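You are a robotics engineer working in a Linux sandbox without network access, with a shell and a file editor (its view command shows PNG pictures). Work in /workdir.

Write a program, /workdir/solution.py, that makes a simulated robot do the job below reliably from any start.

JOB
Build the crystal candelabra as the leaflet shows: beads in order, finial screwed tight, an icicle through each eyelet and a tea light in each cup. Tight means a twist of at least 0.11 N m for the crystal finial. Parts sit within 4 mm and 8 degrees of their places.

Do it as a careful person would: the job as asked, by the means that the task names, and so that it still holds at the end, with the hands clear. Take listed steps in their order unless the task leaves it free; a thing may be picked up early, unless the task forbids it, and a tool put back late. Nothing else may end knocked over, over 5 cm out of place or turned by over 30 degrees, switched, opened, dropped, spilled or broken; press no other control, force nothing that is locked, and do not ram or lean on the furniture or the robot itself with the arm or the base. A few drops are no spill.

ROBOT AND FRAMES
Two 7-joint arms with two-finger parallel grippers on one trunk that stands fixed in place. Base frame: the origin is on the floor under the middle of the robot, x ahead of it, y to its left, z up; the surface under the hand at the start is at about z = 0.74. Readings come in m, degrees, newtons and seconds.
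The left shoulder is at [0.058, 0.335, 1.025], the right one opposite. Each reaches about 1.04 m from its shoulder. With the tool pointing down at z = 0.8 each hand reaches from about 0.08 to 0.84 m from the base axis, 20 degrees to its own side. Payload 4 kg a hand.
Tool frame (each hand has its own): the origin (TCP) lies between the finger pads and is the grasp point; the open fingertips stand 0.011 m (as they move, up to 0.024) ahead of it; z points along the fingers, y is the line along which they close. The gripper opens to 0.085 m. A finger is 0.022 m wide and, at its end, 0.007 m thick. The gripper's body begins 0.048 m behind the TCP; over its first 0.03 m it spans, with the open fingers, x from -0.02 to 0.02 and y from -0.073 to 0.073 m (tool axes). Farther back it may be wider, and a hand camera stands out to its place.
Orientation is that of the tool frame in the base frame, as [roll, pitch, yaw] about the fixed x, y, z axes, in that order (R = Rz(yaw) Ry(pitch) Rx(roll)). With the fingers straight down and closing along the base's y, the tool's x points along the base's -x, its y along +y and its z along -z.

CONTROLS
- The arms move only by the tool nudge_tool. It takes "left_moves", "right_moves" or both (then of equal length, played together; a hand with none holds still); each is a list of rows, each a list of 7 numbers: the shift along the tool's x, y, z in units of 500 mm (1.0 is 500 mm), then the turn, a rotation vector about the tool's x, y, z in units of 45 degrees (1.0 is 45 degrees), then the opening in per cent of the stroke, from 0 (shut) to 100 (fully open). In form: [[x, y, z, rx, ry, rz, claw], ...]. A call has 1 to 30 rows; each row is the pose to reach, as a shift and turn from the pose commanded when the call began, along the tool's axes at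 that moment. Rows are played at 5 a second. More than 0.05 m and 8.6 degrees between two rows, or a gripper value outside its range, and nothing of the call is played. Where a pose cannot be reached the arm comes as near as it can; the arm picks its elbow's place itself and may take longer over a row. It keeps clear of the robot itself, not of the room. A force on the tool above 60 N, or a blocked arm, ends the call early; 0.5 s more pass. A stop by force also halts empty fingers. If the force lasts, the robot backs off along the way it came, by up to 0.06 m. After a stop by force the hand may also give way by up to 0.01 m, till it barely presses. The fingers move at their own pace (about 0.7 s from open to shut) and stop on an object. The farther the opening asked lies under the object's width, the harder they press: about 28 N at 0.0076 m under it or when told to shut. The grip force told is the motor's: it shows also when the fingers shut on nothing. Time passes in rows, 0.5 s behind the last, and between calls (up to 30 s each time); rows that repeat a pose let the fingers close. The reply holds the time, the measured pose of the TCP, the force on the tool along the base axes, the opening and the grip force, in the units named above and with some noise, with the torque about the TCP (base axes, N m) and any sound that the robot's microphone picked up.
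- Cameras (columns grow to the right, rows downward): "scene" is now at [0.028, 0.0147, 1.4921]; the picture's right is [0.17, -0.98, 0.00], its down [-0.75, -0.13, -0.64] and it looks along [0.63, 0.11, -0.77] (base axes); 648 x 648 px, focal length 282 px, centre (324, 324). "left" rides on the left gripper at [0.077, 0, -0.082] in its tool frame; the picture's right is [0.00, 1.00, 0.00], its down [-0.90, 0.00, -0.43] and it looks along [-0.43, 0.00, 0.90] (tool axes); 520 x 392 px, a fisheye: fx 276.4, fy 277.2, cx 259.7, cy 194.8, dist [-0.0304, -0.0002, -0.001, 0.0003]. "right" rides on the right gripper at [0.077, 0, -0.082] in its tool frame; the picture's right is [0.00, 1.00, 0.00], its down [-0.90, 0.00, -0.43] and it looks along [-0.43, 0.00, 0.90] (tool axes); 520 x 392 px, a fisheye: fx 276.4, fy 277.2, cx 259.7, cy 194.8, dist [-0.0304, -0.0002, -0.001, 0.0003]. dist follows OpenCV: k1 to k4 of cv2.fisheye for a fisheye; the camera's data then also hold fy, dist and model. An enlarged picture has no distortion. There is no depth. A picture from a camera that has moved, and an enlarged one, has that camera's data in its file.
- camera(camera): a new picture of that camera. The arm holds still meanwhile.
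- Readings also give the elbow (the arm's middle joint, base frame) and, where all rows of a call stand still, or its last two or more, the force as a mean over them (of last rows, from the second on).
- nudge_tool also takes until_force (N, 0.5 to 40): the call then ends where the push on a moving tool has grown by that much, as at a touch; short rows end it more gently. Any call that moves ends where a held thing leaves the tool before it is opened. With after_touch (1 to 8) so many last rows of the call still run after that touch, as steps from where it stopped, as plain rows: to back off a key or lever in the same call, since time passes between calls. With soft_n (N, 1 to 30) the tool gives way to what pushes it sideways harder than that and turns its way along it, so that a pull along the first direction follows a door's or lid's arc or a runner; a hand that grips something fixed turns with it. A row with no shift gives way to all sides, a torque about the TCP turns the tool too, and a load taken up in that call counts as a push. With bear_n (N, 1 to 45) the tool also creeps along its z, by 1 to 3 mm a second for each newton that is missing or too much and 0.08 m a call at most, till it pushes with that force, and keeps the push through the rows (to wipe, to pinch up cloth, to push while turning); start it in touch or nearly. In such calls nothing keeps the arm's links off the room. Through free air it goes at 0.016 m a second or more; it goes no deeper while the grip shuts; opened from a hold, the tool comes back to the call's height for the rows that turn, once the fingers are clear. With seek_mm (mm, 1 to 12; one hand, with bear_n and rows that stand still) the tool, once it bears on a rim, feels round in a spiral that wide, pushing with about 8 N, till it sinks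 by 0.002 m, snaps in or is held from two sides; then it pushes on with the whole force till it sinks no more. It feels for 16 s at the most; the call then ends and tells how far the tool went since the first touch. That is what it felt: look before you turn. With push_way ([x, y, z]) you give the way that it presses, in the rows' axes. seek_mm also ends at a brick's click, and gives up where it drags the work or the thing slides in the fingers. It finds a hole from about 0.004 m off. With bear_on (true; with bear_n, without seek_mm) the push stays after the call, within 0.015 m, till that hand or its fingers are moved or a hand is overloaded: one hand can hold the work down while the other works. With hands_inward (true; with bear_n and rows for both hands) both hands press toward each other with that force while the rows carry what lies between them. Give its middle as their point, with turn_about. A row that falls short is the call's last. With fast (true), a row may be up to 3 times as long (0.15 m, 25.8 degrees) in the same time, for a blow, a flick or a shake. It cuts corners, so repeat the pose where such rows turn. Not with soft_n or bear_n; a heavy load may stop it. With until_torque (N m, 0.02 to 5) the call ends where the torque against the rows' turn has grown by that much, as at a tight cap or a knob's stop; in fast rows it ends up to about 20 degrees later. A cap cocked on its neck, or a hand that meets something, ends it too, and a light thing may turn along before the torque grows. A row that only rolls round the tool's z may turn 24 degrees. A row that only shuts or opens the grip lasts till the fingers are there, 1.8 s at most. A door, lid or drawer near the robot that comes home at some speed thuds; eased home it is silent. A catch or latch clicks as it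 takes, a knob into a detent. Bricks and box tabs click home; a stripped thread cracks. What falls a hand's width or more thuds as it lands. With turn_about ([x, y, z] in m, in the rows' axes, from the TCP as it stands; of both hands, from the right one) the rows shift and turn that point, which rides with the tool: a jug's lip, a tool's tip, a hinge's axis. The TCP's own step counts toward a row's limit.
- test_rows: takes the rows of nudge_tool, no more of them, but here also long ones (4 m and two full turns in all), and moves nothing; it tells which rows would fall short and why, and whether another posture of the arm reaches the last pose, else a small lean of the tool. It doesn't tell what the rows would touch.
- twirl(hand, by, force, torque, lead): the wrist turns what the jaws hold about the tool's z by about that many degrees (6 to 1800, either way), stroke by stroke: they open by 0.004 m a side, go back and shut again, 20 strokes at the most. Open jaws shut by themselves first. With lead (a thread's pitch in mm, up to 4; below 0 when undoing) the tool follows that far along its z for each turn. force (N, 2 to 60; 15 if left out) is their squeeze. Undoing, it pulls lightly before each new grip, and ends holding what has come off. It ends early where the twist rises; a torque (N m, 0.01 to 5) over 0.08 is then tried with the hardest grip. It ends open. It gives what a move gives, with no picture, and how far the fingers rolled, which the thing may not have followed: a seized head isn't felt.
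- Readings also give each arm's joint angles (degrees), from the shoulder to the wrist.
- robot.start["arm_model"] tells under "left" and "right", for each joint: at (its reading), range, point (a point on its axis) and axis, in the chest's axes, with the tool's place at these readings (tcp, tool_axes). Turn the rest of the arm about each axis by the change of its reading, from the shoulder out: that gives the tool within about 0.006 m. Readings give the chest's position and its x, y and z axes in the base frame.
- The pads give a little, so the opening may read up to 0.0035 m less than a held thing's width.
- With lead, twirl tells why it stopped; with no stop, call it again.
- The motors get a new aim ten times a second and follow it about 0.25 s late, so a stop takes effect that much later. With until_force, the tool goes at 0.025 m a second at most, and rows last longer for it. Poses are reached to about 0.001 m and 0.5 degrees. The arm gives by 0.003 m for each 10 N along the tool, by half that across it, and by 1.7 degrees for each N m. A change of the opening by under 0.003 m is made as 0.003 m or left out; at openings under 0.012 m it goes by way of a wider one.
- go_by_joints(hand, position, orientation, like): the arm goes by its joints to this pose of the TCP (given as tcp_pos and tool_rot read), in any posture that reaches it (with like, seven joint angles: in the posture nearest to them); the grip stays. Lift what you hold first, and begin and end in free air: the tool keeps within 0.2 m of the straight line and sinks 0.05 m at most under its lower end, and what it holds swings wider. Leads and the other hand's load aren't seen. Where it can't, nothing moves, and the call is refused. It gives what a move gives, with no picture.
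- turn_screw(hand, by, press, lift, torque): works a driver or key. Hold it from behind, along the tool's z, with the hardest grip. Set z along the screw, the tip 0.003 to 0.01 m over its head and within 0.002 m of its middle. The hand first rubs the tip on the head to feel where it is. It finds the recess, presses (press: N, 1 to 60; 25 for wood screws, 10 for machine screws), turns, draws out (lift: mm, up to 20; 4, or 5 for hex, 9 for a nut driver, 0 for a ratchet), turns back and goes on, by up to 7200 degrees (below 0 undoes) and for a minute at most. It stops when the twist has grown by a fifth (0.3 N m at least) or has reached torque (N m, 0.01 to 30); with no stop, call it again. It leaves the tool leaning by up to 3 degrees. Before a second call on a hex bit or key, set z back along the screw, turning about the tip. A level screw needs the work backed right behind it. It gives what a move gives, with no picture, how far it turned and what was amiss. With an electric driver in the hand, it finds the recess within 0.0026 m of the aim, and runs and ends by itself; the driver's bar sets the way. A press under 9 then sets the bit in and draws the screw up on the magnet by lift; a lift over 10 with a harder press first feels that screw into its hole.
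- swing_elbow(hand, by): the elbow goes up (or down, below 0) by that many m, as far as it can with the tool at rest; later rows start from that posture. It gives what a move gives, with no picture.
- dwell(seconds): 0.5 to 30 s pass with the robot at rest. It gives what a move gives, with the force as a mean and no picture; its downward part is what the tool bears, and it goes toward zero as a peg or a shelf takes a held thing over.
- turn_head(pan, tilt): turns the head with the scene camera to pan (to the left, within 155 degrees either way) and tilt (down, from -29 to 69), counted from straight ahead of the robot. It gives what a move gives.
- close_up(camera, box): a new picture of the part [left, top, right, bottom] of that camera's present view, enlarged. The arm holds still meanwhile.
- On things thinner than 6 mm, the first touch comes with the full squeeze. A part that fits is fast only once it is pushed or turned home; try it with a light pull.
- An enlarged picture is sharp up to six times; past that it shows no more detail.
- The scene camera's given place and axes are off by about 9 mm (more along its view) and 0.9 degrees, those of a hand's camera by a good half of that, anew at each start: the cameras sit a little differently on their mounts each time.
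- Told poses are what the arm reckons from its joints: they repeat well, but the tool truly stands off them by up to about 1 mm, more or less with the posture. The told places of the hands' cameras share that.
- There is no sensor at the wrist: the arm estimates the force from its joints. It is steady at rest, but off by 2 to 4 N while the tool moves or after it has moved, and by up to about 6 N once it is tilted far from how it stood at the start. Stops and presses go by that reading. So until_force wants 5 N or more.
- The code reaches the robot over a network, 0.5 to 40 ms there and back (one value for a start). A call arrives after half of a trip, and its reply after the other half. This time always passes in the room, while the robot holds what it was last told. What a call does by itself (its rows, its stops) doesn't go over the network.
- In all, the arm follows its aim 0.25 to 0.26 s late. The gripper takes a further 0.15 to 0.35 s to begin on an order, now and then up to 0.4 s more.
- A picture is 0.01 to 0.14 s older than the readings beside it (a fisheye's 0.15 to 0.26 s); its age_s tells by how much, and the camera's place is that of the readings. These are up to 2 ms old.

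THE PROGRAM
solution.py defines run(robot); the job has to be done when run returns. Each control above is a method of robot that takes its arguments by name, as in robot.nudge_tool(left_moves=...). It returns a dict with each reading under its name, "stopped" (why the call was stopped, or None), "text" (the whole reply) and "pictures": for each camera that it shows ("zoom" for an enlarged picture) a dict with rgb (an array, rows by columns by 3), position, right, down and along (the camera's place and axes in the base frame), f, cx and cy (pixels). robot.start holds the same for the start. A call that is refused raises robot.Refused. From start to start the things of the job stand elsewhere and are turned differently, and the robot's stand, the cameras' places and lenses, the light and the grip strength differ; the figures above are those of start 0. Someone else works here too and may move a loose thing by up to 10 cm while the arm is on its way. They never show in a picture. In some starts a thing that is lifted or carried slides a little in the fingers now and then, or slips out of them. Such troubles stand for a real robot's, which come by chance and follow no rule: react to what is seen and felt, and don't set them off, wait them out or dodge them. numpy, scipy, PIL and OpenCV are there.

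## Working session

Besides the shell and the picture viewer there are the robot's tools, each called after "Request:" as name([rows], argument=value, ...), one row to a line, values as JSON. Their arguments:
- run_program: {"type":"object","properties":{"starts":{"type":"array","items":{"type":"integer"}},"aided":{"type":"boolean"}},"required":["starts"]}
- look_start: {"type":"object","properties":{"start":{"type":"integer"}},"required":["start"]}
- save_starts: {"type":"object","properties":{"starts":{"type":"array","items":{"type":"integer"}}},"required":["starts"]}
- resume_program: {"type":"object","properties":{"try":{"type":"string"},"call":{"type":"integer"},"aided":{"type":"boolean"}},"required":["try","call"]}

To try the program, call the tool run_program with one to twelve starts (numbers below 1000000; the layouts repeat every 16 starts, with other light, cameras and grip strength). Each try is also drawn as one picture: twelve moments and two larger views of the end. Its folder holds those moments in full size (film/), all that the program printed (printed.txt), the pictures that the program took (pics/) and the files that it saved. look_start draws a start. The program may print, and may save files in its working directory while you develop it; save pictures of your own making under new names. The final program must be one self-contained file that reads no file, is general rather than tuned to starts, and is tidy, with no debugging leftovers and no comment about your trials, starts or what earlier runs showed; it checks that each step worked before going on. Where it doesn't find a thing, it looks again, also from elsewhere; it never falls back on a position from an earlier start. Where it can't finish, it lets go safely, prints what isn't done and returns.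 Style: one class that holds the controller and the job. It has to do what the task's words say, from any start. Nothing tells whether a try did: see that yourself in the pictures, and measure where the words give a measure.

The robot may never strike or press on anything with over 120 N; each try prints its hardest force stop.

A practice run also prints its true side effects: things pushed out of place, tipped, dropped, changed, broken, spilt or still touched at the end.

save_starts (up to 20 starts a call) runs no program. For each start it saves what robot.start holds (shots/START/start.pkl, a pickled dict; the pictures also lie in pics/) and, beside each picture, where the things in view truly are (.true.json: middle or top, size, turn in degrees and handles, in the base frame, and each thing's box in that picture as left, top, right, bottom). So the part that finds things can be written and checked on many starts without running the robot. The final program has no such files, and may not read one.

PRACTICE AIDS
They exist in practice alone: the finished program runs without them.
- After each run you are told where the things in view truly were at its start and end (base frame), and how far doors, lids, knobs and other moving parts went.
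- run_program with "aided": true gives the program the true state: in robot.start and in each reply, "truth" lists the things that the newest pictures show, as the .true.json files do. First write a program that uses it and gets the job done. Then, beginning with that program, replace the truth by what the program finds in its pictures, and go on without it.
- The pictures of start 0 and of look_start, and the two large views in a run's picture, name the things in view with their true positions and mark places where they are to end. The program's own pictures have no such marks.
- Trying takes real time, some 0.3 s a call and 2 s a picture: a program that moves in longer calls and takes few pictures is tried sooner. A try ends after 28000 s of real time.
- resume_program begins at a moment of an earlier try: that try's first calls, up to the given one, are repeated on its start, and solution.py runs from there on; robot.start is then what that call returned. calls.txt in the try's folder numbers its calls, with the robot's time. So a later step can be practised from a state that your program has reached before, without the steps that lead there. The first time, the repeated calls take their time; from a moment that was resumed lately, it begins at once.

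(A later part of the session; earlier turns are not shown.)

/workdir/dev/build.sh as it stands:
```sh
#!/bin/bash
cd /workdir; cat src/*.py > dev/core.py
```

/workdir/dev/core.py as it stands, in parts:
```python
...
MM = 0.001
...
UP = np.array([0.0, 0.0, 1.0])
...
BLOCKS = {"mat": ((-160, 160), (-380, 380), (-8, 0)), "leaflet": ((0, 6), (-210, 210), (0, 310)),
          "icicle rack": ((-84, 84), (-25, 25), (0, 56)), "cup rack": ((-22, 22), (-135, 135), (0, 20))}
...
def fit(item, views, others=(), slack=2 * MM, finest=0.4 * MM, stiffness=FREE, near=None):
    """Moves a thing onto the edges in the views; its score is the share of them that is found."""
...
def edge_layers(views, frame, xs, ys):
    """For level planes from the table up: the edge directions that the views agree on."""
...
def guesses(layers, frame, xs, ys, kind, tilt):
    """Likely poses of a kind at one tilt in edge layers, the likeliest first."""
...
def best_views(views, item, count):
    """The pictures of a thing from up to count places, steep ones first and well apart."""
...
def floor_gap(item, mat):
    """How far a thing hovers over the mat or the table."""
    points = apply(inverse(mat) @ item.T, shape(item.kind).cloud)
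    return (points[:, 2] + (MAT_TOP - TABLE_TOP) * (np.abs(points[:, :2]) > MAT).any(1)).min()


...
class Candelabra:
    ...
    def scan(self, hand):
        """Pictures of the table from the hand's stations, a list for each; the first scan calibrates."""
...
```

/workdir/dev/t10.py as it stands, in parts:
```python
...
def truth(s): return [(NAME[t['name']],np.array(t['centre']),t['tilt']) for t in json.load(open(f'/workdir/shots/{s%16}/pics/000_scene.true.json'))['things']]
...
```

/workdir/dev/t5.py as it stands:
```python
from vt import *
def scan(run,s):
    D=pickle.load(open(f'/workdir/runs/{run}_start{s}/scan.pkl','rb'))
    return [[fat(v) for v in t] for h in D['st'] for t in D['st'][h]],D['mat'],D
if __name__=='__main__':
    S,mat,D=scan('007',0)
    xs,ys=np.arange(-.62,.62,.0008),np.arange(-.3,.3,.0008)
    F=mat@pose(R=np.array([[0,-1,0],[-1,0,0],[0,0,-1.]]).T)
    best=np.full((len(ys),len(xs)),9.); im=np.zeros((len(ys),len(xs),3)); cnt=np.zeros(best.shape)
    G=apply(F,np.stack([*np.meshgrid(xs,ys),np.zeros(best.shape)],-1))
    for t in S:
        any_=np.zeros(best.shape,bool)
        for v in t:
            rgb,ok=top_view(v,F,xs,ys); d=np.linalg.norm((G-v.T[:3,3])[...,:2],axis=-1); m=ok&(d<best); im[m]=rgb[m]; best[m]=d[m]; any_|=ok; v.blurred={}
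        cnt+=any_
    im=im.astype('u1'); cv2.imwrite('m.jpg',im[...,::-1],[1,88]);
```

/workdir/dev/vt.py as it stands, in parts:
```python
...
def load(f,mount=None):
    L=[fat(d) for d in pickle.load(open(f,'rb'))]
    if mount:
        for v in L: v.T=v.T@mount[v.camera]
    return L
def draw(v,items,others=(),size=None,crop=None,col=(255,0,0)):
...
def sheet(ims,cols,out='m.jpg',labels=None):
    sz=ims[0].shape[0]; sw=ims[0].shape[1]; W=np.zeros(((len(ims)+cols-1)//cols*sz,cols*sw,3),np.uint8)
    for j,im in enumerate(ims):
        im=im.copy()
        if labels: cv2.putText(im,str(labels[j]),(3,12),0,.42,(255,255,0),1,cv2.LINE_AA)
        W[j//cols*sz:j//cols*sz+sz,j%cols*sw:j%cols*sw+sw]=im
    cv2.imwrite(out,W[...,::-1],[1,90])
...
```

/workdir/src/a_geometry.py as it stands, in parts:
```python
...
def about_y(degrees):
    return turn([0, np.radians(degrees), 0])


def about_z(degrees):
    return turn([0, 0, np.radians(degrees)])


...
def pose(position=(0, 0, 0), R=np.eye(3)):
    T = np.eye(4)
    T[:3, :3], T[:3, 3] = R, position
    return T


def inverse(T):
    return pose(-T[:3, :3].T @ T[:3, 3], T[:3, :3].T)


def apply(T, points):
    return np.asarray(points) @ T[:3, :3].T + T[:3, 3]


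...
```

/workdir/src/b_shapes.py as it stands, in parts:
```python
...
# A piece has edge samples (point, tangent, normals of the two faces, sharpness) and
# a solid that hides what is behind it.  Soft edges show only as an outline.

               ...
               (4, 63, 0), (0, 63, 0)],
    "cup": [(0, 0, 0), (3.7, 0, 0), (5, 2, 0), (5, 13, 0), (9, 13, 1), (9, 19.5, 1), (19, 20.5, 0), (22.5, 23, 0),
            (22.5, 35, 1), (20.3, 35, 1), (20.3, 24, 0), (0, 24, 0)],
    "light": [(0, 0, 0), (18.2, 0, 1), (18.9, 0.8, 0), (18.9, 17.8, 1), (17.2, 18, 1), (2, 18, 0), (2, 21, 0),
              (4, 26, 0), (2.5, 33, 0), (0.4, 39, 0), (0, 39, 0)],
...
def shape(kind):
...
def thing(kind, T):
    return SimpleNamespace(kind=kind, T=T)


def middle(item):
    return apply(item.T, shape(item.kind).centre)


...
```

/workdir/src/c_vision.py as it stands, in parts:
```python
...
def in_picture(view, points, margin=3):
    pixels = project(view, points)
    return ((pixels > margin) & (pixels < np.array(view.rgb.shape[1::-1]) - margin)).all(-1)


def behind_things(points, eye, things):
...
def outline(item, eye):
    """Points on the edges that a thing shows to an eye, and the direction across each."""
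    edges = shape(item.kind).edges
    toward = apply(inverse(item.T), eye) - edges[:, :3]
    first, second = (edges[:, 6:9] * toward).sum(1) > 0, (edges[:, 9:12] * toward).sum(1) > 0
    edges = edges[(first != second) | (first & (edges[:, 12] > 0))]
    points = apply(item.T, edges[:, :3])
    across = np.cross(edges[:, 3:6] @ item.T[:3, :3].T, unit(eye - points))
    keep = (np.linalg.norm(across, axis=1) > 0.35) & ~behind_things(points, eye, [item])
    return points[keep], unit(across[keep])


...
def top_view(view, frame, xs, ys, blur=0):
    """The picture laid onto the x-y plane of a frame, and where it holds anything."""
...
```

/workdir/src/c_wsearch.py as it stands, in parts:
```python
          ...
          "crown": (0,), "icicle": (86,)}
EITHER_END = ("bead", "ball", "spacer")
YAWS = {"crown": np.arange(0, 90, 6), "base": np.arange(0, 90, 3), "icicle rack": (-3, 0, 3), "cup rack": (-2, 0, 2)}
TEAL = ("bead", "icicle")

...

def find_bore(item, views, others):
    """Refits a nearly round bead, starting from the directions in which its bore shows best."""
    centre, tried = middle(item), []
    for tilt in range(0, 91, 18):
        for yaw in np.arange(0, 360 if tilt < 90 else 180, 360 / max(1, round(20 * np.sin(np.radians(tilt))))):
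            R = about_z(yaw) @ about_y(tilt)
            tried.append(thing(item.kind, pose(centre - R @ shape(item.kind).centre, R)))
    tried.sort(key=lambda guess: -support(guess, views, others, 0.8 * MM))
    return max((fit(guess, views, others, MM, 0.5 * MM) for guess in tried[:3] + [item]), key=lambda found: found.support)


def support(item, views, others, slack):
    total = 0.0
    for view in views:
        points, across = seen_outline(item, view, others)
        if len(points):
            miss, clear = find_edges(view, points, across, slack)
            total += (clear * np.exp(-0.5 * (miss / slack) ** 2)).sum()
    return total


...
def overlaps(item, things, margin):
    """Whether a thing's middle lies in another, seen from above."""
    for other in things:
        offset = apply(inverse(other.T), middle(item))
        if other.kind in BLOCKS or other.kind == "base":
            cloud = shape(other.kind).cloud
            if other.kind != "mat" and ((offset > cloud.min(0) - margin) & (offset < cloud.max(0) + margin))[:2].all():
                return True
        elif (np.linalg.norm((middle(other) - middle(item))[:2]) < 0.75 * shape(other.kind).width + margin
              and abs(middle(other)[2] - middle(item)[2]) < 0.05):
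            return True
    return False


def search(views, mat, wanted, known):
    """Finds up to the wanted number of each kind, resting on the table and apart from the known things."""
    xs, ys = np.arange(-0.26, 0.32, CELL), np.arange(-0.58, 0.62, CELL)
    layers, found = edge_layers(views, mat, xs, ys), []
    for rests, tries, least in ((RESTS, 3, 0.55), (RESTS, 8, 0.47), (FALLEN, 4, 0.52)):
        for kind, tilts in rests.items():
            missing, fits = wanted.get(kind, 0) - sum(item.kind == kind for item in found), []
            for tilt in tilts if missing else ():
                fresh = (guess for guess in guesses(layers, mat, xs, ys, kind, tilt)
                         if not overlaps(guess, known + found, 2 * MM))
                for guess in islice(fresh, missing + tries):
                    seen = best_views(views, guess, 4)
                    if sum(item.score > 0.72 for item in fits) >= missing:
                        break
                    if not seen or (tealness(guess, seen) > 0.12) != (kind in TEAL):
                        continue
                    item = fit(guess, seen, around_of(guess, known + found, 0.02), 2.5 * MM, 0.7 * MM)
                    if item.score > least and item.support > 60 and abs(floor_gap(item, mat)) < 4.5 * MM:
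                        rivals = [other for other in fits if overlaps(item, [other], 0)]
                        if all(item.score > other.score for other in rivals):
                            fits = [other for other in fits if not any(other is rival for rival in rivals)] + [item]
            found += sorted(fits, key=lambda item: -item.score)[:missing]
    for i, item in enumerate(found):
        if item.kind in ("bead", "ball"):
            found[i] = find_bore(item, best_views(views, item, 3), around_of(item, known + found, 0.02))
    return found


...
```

View /workdir/m.jpg

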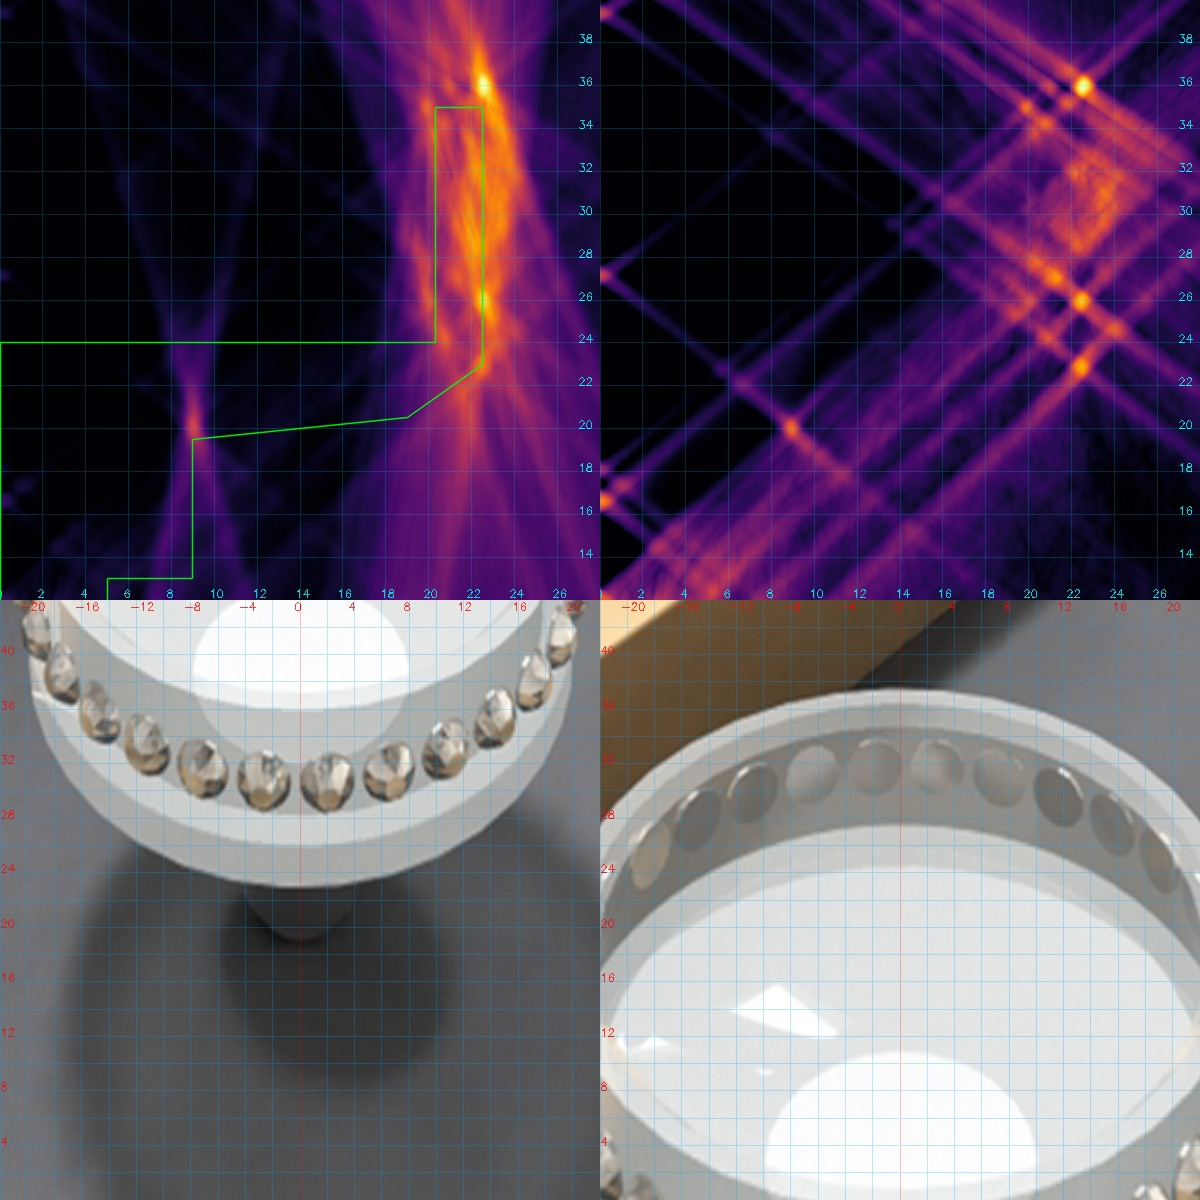

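```bash
cd /workdir && python - <<'E'
import re
p='src/b_shapes.py'; s=open(p).read()
old=s[s.index('    "cup": ['):s.index('    "light": [')]
s=s.replace(old,'''    "cup": [(0, 0, 0), (3.7, 0, 0), (5, 2, 0), (5, 13, 0), (9, 13, 1), (9, 20, 2), (22.5, 23, 0), (22.5, 26, 2),
            (22.5, 36, 2), (21, 36, 0), (20, 35, 1), (20, 26, 0), (0, 26, 0)],
''')
s=s.replace("""# a solid that hides what is behind it.  Soft edges show only as an outline.""","""# a solid that hides what is behind it.  Edges of sharpness 0 show only as an outline,
# those of sharpness 2 also through the thing's own glass.""")
open(p,'w').write(s)
p='src/c_vision.py'; s=open(p).read()
s=s.replace("""    edges = edges[(first != second) | (first & (edges[:, 12] > 0))]""","""    edges = edges[(first != second) | (first + edges[:, 12] > 1)]""")
s=s.replace("""    keep = (np.linalg.norm(across, axis=1) > 0.35) & ~behind_things(points, eye, [item])""","""    keep = (np.linalg.norm(across, axis=1) > 0.35) & (~behind_things(points, eye, [item]) | (edges[:, 12] > 1))""")
open(p,'w').write(s)
E
bash dev/build.sh; (python dev/t12.py 0 2 4 6 > o1.txt &  python dev/t12.py 1 3 5 > o2.txt; wait); cat o1.txt o2.txt | python -c "
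import sys,re
for l in sys.stdin: print(l.split()[:2], re.findall(r'cup \d+[\[(][^\])]*[\])]',l))"
```

```text
['0', '19'] ['cup 77[0/0 0.4]', 'cup 73[0/0 1.0]', 'cup 69[1/0 0.3]', 'cup 65(?2 [0.41  0.047 0.765]']
['8', '19'] ['cup 78[0/0 1.3]', 'cup 73(?1 [0.457 0.037 0.765]', 'cup 73[0/0 1.2]', 'cup 69[2/0 0.7]']
['1', '19'] ['cup 69[2/0 1.0]', 'cup 66[49/50 0.9]', 'cup 65(?2 [ 0.552 -0.416  0.765]', 'cup 61[1/0 1.2]']
['6', '19'] ['cup 67[1/0 0.7]', 'cup 65(?9 [ 0.347 -0.096  0.765]', 'cup 63[7/0 1.6]', 'cup 51[18/34 5.3]']
['11', '19'] ['cup 73[1/0 0.2]', 'cup 64[49/50 0.6]', 'cup 68(?77 [ 0.706 -0.087  0.763]', 'cup 54(?48 [ 0.555 -0.369  0.754]']
['10', '19'] ['cup 81(?0 [0.57  0.013 0.764]', 'cup 70[1/0 1.0]', 'cup 57[20/0 3.7]', 'cup 52(?13 [0.807 0.094 0.759]']
['4', '19'] ['cup 72[1/0 0.7]', 'cup 69[1/0 0.5]', 'cup 67[3/0 0.2]', 'cup 61(?5 [ 0.663 -0.22   0.755]']
```

```bash
cd /workdir && python - <<'E'
p='src/c_wsearch.py'; s=open(p).read()
old=s[s.index('def find_bore'):s.index('def support')]
s=s.replace(old,'''def find_axis(item, views, others):
    """Refits a thing with a round outline, starting from the directions of its axis that fit best."""
    pivot, tried = UP * ROUND[item.kind], []
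    for tilt in range(0, 91, 15):
        for yaw in np.linspace(0, 360, max(1, round(22 * np.sin(np.radians(tilt)))), endpoint=False):
            R = about_z(yaw) @ about_y(tilt)
            tried.append(thing(item.kind, pose(apply(item.T, pivot) - R @ pivot, R)))
    tried.sort(key=lambda guess: -support(guess, views, others, MM))
    fits = [fit(guess, views, others, 1.5 * MM, 0.5 * MM) for guess in tried[:4] + [item]]
    return max(fits, key=lambda found: found.support)


''')
s=s.replace('''        if item.kind in ("bead", "ball"):
            found[i] = find_bore(''','''        if item.kind in ROUND:
            found[i] = find_axis(''')
s=s.replace('''EITHER_END = ("bead", "ball", "spacer")
''','''EITHER_END = ("bead", "ball", "spacer")
ROUND = {"bead": 14 * MM, "ball": 19 * MM, "cup": 31 * MM}
''')
open(p,'w').write(s)
E
bash dev/build.sh; (python dev/t12.py 0 2 4 6 > o1.txt &  python dev/t12.py 1 3 5 > o2.txt; wait); cat o1.txt o2.txt | python -c "
import sys,re
for l in sys.stdin: print(l.split()[:6], re.findall(r'(?:cup|bead|ball) \d+[\[(][^\])]*[\])]',l))"
```

```text
['0', '19', 't', '5', '3', '31'] ['bead 63[1/0 0.7]', 'bead 63[1/0 0.7]', 'cup 71[1/0 0.6]', 'cup 70[1/0 1.0]', 'cup 62[1/0 0.3]', 'cup 54(?1 [0.41  0.047 0.767]', 'ball 64[0/0 0.8]']
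['8', '19', 't', '5', '2', '24'] ['bead 69[93/90 1.0]', 'bead 79[1/0 1.2]', 'cup 75[0/0 1.3]', 'cup 69(?1 [0.457 0.038 0.765]', 'cup 67[0/0 1.2]', 'cup 66[1/0 0.7]', 'ball 64[0/0 0.9]']
['1', '19', 't', '5', '2', '28'] ['bead 72[1/0 0.5]', 'bead 67[2/0 2.0]', 'cup 58[3/0 1.1]', 'cup 63[49/50 0.8]', 'cup 60(?1 [ 0.552 -0.416  0.765]', 'cup 54[1/0 0.9]', 'ball 64[1/0 1.7]']
['6', '19', 't', '5', '2', '40'] ['bead 75[1/0 0.7]', 'bead 72[1/0 0.3]', 'cup 60[1/0 0.7]', 'cup 63(?1 [ 0.348 -0.096  0.766]', 'cup 54[6/0 1.5]', 'cup 49[35/34 0.3]', 'ball 53[1/0 0.3]']
['11', '19', 't', '7', '3', '34'] ['bead 73[0/0 0.4]', 'bead 51[88/0 1.3]', 'cup 62[4/0 0.1]', 'cup 59[49/50 0.7]', 'ball 70[1/0 0.8]', 'cup 32(?43 [ 0.685 -0.087  0.76 ]', 'cup 48(?47 [ 0.555 -0.37   0.753]']
['10', '19', 't', '5', '2', '29'] ['bead 76[1/0 1.3]', 'bead 74[1/180 1.5]', 'cup 77(?1 [0.57  0.013 0.764]', 'cup 72[1/0 1.2]', 'cup 55[5/0 0.8]', 'ball 72[1/0 0.8]', 'cup 36(?49 [0.795 0.09  0.762]']
['4', '19', 't', '5', '3', '30'] ['bead 70[0/0 1.0]', 'bead 72[0/0 1.2]', 'cup 64[1/0 0.7]', 'cup 64[1/0 0.6]', 'cup 61[1/0 0.7]', 'cup 55(?1 [ 0.663 -0.22   0.756]', 'ball 59[1/180 1.2]']
```

```bash
cd /workdir && cat > dev/t14.py <<'E'
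from t10 import *
ims=[];lab=[]
for s,k,p in [(11,'cup',(.70,-.087,.763)),(10,'cup',(.803,.092,.76)),(11,'cup',(.555,-.369,.754))]:
    S,mat,D=scan('012',s); V=[v for t in S for v in t]
    g=thing(k,pose(np.array(p)-shape(k).centre)); B=best_views(V,g,5)
    for v in B:
        if in_picture(v,np.array(p),60) and len(ims)%5 or in_picture(v,np.array(p),60) and (not lab or lab[-1]!=f'{s}{p}'):
            ims.append(draw(v,[],size=300,crop=(np.array(p),.045))); lab.append(f'{s}{p}')
    while len(ims)%5: ims.append(ims[-1]*0); lab.append(lab[-1])
sheet(ims,5,labels=lab)
E
python dev/t14.py
```

```text
(no output)
```

View /workdir/m.jpg

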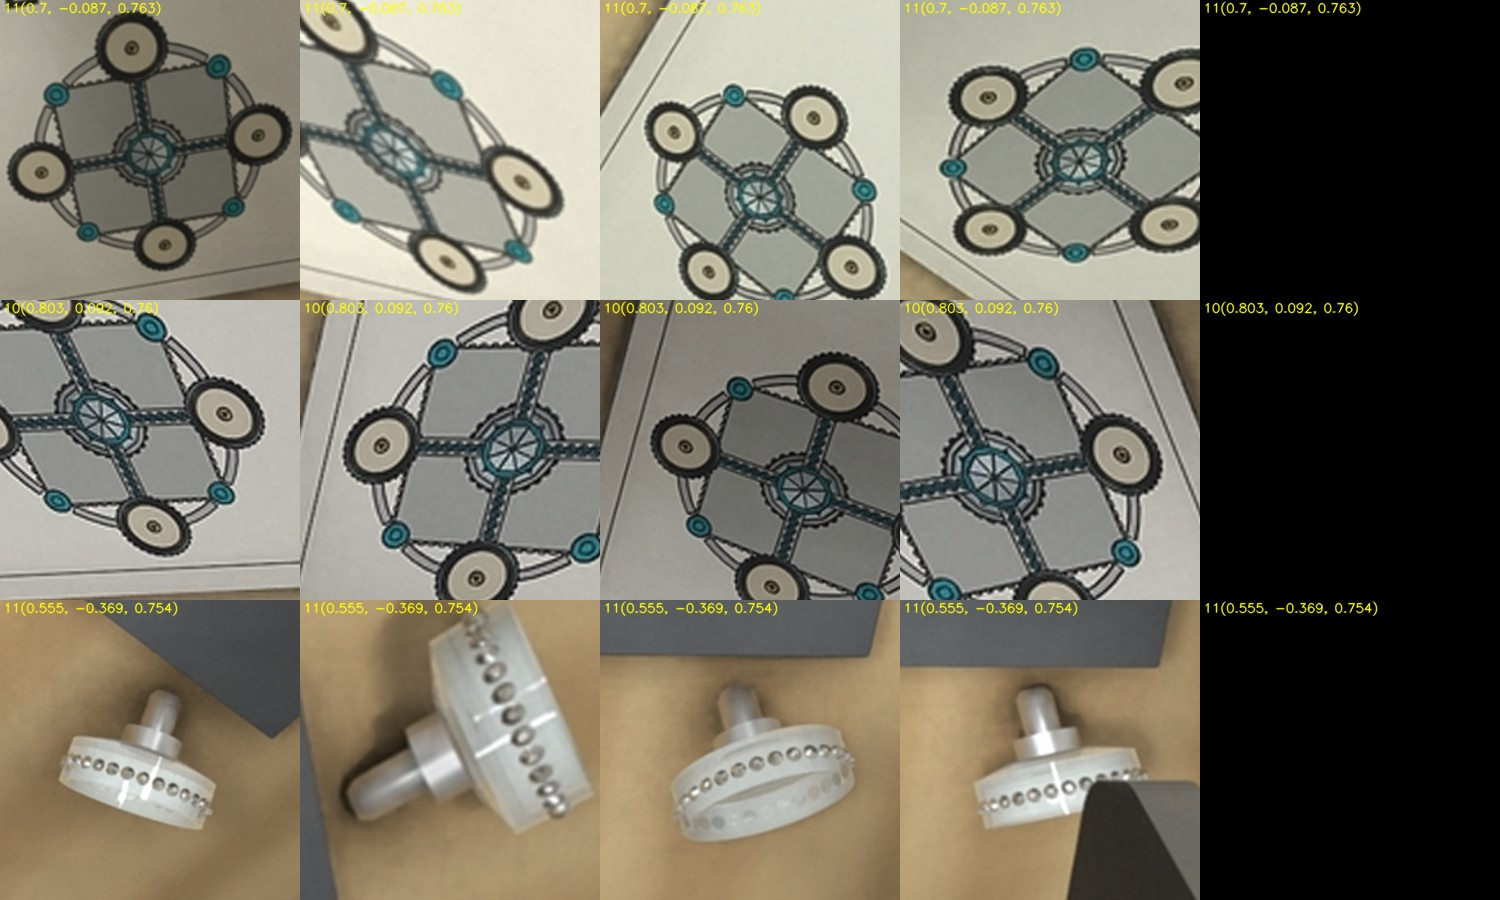

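```bash
cd /workdir && cat > dev/t15.py <<'E'
from t10 import *
def mosaic(V,mat,res=.001):
    xs,ys=np.arange(-.62,.62,res),np.arange(-.3,.3,res)
    F=mat@pose(UP*.01,R=np.array([[0,-1,0],[-1,0,0],[0,0,-1.]]).T)
    best=np.full((len(ys),len(xs)),9.); im=np.zeros((len(ys),len(xs),3))
    G=apply(F,np.stack([*np.meshgrid(xs,ys),np.zeros(best.shape)],-1))
    for v in V:
        rgb,ok=top_view(v,F,xs,ys); d=np.linalg.norm((G-v.T[:3,3])[...,:2],axis=-1); m=ok&(d<best); im[m]=rgb[m]; best[m]=d[m]; v.blurred={}
    return im.astype('u1'),lambda p:((apply(inverse(F),p)[...,:2]-[xs[0],ys[0]])/res)
if __name__=='__main__':
    o=[]
    for s in (10,11):
        S,mat,D=scan('012',s); o.append(mosaic([v for t in S for v in t],mat)[0])
    cv2.imwrite('m.jpg',np.vstack(o)[...,::-1],[1,88])
E
python dev/t15.py
```

```text
(no output)
```

View /workdir/m.jpg

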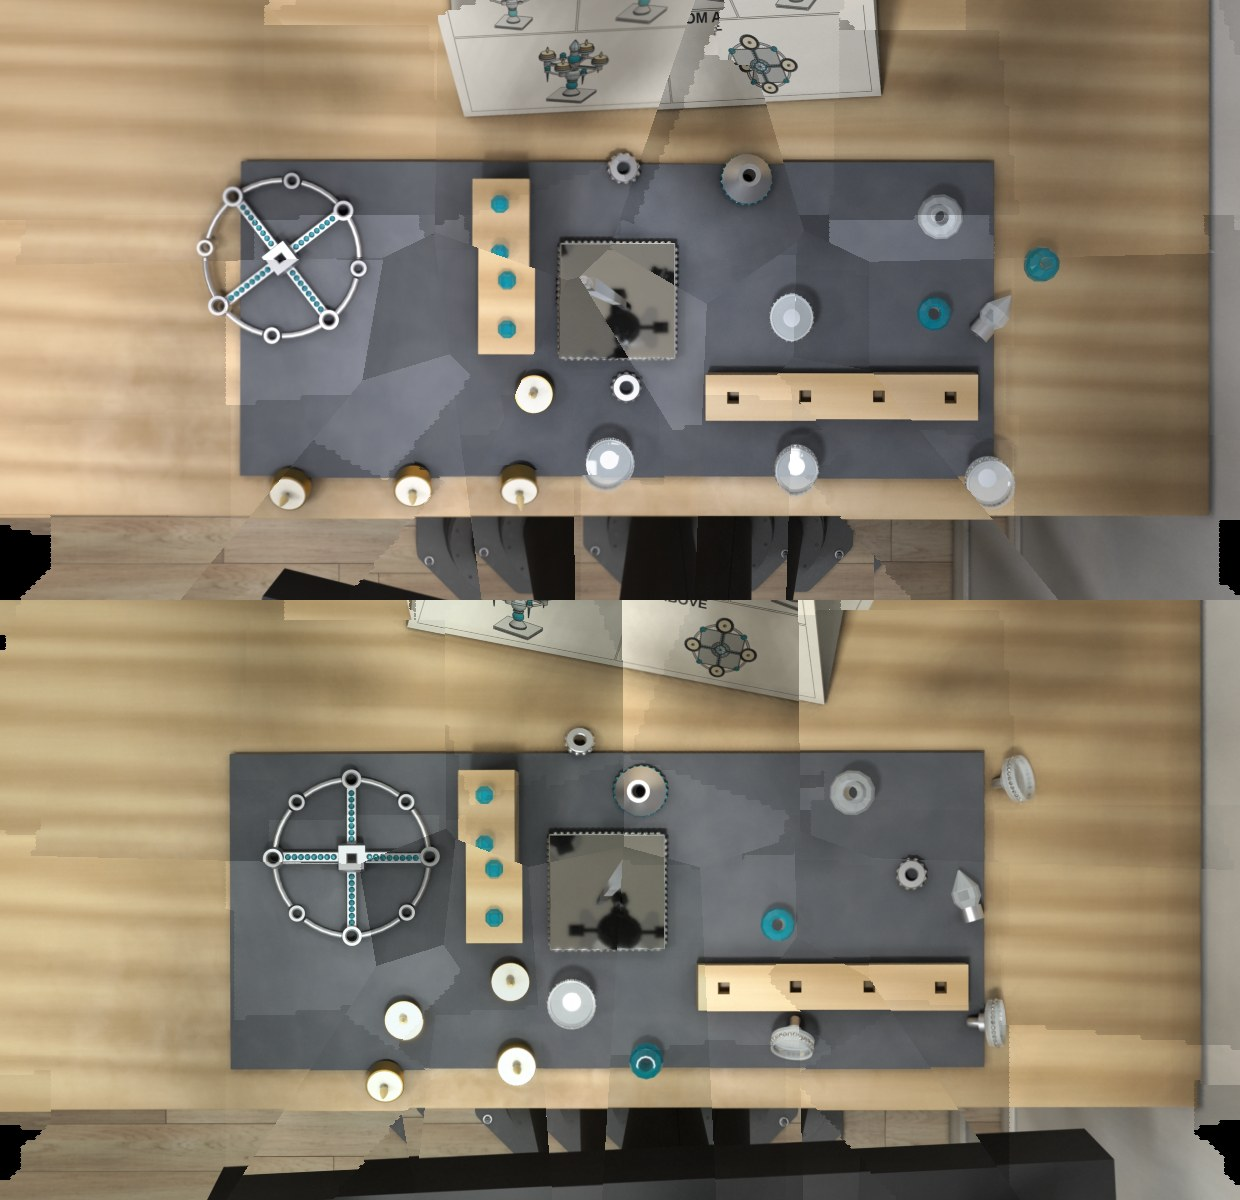

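```bash
cd /workdir && python - <<'E'
p='src/c_wsearch.py'; s=open(p).read()
s=s.replace('''    tried.sort(key=lambda guess: -support(guess, views, others, MM))
    fits = [fit(guess, views, others, 1.5 * MM, 0.5 * MM) for guess in tried[:4] + [item]]
    return max(fits, key=lambda found: found.support)
''','''    tried.sort(key=lambda guess: -merit(guess, views, others, 0.8 * MM))
    fits = [fit(guess, views, others, MM, 0.5 * MM) for guess in tried[:4] + [item]]
    return max(fits, key=lambda found: merit(found, views, others, 0.5 * MM))
''')
s=s.replace('''def support(item, views, others, slack):
    total = 0.0''','''def merit(item, views, others, slack):
    """How many more of a thing's edge points meet an edge than would by chance."""
    total = 0.0''')
s=s.replace("total += (clear * np.exp(-0.5 * (miss / slack) ** 2)).sum()","total += (clear * np.exp(-0.5 * (miss / slack) ** 2) - 0.35).sum()")
s=s.replace('''        if other.kind in BLOCKS or other.kind == "base":
            cloud = shape(other.kind).cloud
            if other.kind != "mat" and ((offset''','''        if other.kind == "leaflet":
            if offset[0] > -8 * MM and abs(offset[1]) < BLOCKS["leaflet"][1][1] * MM:
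                return True
        elif other.kind in BLOCKS or other.kind == "base":
            cloud = shape(other.kind).cloud
            if ((offset''')
open(p,'w').write(s)
E
bash dev/build.sh; (python dev/t12.py 0 2 4 6 > o1.txt &  python dev/t12.py 1 3 5 > o2.txt; wait); cat o1.txt o2.txt | python -c "
import sys,re
for l in sys.stdin: print(l.split()[:6], re.findall(r'(?:cup|bead|ball) \d+[\[(][^\])]*[\])]',l))"
```

```text
['0', '19', 't', '9', '3', '36'] ['bead 63[2/0 0.7]', 'bead 64[1/0 0.7]', 'cup 71[1/0 0.6]', 'cup 70[0/0 1.0]', 'cup 62[1/0 0.4]', 'cup 54(?2 [0.41  0.046 0.766]', 'ball 63[0/0 0.8]']
['8', '19', 't', '7', '3', '36'] ['bead 69[87/90 0.9]', 'bead 79[0/0 1.2]', 'cup 75[0/0 1.3]', 'cup 69(?1 [0.457 0.038 0.765]', 'cup 67[0/0 1.1]', 'cup 66[1/0 0.7]', 'ball 65[0/0 0.9]']
['1', '19', 't', '8', '3', '33'] ['bead 71[1/0 0.5]', 'bead 69[2/0 2.0]', 'cup 58[3/0 1.1]', 'cup 62[49/50 0.8]', 'cup 60(?1 [ 0.552 -0.416  0.765]', 'cup 54[1/0 0.9]', 'ball 63[1/0 1.7]']
['6', '19', 't', '6', '3', '44'] ['bead 75[1/0 0.7]', 'bead 72[1/0 0.2]', 'cup 60[1/0 0.7]', 'cup 63(?1 [ 0.348 -0.096  0.766]', 'cup 54[6/0 1.4]', 'cup 49[35/34 0.3]', 'ball 53[1/0 0.2]']
['11', '19', 't', '7', '3', '50'] ['bead 73[0/0 0.4]', 'bead 62[1/0 1.5]', 'cup 61[1/0 0.2]', 'cup 59[49/50 0.7]', 'ball 70[1/0 0.8]', 'cup 49(?47 [ 0.555 -0.37   0.753]', 'cup 43[66/67 2.0]']
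['10', '18', 't', '6', '3', '40'] ['bead 76[1/0 1.3]', 'bead 74[1/180 1.5]', 'cup 77(?1 [0.57  0.013 0.764]', 'cup 72[1/0 1.2]', 'cup 55[10/0 1.9]', 'ball 72[1/0 0.8]']
['4', '19', 't', '8', '3', '36'] ['bead 70[0/0 1.0]', 'bead 72[0/0 1.2]', 'cup 64[1/0 0.7]', 'cup 64[1/0 0.6]', 'cup 61[1/0 0.7]', 'cup 56(?1 [ 0.663 -0.22   0.756]', 'ball 59[1/180 1.2]']
```

```bash
cd /workdir && cat > dev/t14.py <<'E'
from t10 import *
ims=[];lab=[]
S,mat,D=scan('012',10); V=[v for t in S for v in t]
print([ (k,c,t) for k,c,t in truth(10) if k=='cup'])
xs, ys = np.arange(-0.26, 0.32, CELL), np.arange(-0.58, 0.62, CELL); L=edge_layers(V,mat,xs,ys)
for t in (0,30):
  for g in guesses(L,mat,xs,ys,'cup',t)[:12]:
    B=best_views(V,g,4); f=fit(g,B,(),2.5*MM,.7*MM); print(t,apply(inverse(mat),middle(g)).round(3),len(B),round(f.score,2),round(tilt(f)),round(floor_gap(f,mat)*1e3,1))
for q in [(-.165,-.37,.018),(-.15,-.18,.018)]:
    p=apply(mat,q); g=thing('cup',pose(p-shape('cup').centre)); B=best_views(V,g,5); f=find_axis(fit(g,B,(),6*MM,.7*MM),B,[]); print(f.score,tilt(f),middle(f))
    for v in B:
        if in_picture(v,p,20): ims.append(draw(v,[f],size=300,crop=(np.array(p),.045))); lab.append(str(len(ims)))
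sheet(ims,5,labels=lab)
E
python dev/t14.py
```

```text
[('cup', array([ 0.465, -0.214,  0.765]), 0), ('cup', array([0.391, 0.156, 0.765]), 0), ('cup', array([ 0.431, -0.028,  0.765]), 0)]
0 [-0.018 -0.172  0.018] 4 0.79 1 -2.0
0 [ 0.084 -0.318  0.01 ] 6 0.52 14 -7.9
0 [-0.156  0.012  0.018] 5 0.7 1 -0.9
0 [-0.162 -0.176  0.018] 5 0.74 1 -1.8
0 [-0.174 -0.364  0.018] 4 0.68 1 5.8
0 [-0.088  0.084  0.01 ] 6 0.34 12 -20.8
0 [-0.18   0.206  0.01 ] 5 0.37 10 -17.0
0 [-0.184  0.328  0.01 ] 4 0.31 14 -16.3
0 [-0.096 -0.334  0.01 ] 6 0.21 6 -7.3
0 [-0.174  0.102  0.01 ] 4 0.35 9 -16.4
0 [-0.01  -0.308  0.01 ] 5 0.22 16 -3.8
0 [ 0.036 -0.412  0.01 ] 5 0.18 10 0.0
30 [ 0.084 -0.324  0.009] 6 0.5 20 -9.4
30 [-0.166 -0.178  0.017] 5 0.66 16 5.8
30 [-0.162  0.01   0.017] 5 0.63 14 -0.7
30 [-0.178 -0.37   0.017] 4 0.57 20 3.8
30 [-0.018 -0.176  0.017] 5 0.78 1 -2.0
30 [-0.09   0.09   0.009] 6 0.33 18 -22.3
30 [-0.186  0.204  0.009] 5 0.34 23 -14.2
30 [-0.19   0.324  0.009] 4 0.3 30 -5.0
30 [-0.184  0.102  0.009] 3 0.31 25 -15.0
30 [-0.1   -0.112  0.009] 6 0.2 12 -5.8
30 [-0.098 -0.33   0.009] 6 0.2 24 -11.3
30 [ 0.122 -0.126  0.009] 5 0.28 29 -15.8
0.6200519660168331 0.5678619315018775 [ 0.4645 -0.2132  0.7639]
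0.24344198502977957 28.16271948977275 [ 0.443  -0.0288  0.7516]
```

View /workdir/m.jpg

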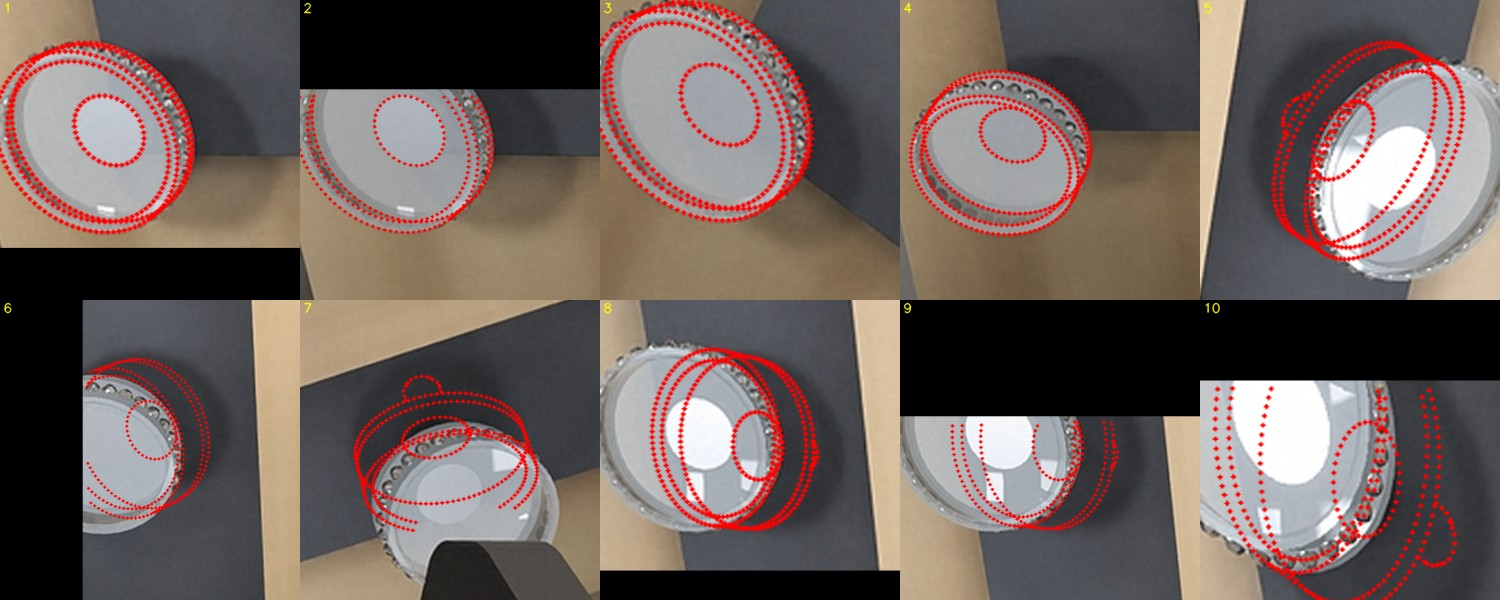

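```bash
cd /workdir && python - <<'E'
import json
seen={}
for s in range(16):
    for t in json.load(open(f'shots/{s}/pics/000_scene.true.json'))['things']:
        if t['tilt']==0: seen.setdefault(t['name'],[]).append((t['size'],t['foot_top_z']))
        
for k,v in seen.items(): print(k,v[0],v[-1])
for s in range(16):
    print(s,[(t['name'].split()[-1],t['tilt']) for t in json.load(open(f'shots/{s}/pics/000_scene.true.json'))['things'] if t['tilt']])
E
```

```text
candelabra base ([0.116, 0.116, 0.183], [0.748, 0.931]) ([0.116, 0.116, 0.183], [0.748, 0.931])
teal crystal bead ([0.032, 0.034, 0.028], [0.748, 0.776]) ([0.032, 0.034, 0.028], [0.748, 0.776])
rhinestone spacer ([0.027, 0.028, 0.01], [0.748, 0.758]) ([0.027, 0.028, 0.01], [0.748, 0.758])
clear crystal ball ([0.042, 0.044, 0.038], [0.748, 0.786]) ([0.042, 0.044, 0.038], [0.748, 0.786])
candelabra crown ([0.175, 0.175, 0.018], [0.748, 0.766]) ([0.175, 0.175, 0.018], [0.748, 0.766])
crystal peg cup ([0.045, 0.045, 0.035], [0.74, 0.775]) ([0.045, 0.045, 0.035], [0.748, 0.783])
teal icicle ([0.015, 0.015, 0.063], [0.756, 0.819]) ([0.015, 0.015, 0.063], [0.756, 0.819])
gold tea light ([0.038, 0.038, 0.039], [0.748, 0.787]) ([0.038, 0.038, 0.039], [0.748, 0.787])
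silver stem foot ([0.048, 0.05, 0.026], [0.748, 0.774]) ([0.048, 0.05, 0.026], [0.748, 0.774])
0 [('foot', 18), ('light', 15)]
1 [('cup', 50), ('light', 18)]
2 [('light', 22)]
3 [('cup', 50), ('light', 19), ('light', 20)]
4 [('ball', 180), ('light', 23), ('light', 17)]
5 [('cup', 50), ('light', 23)]
6 [('light', 25), ('cup', 34), ('light', 16)]
7 [('ball', 180), ('light', 15), ('light', 19)]
8 [('bead', 90), ('spacer', 19), ('light', 16)]
9 [('ball', 180), ('bead', 180), ('light', 25)]
10 [('bead', 180), ('light', 22), ('light', 18)]
11 [('spacer', 20), ('cup', 67), ('cup', 50), ('light', 18)]
12 [('light', 24)]
13 [('light', 17)]
14 [('spacer', 27), ('spacer', 30), ('light', 21)]
15 [('spacer', 31), ('cup', 50), ('light', 23)]
```

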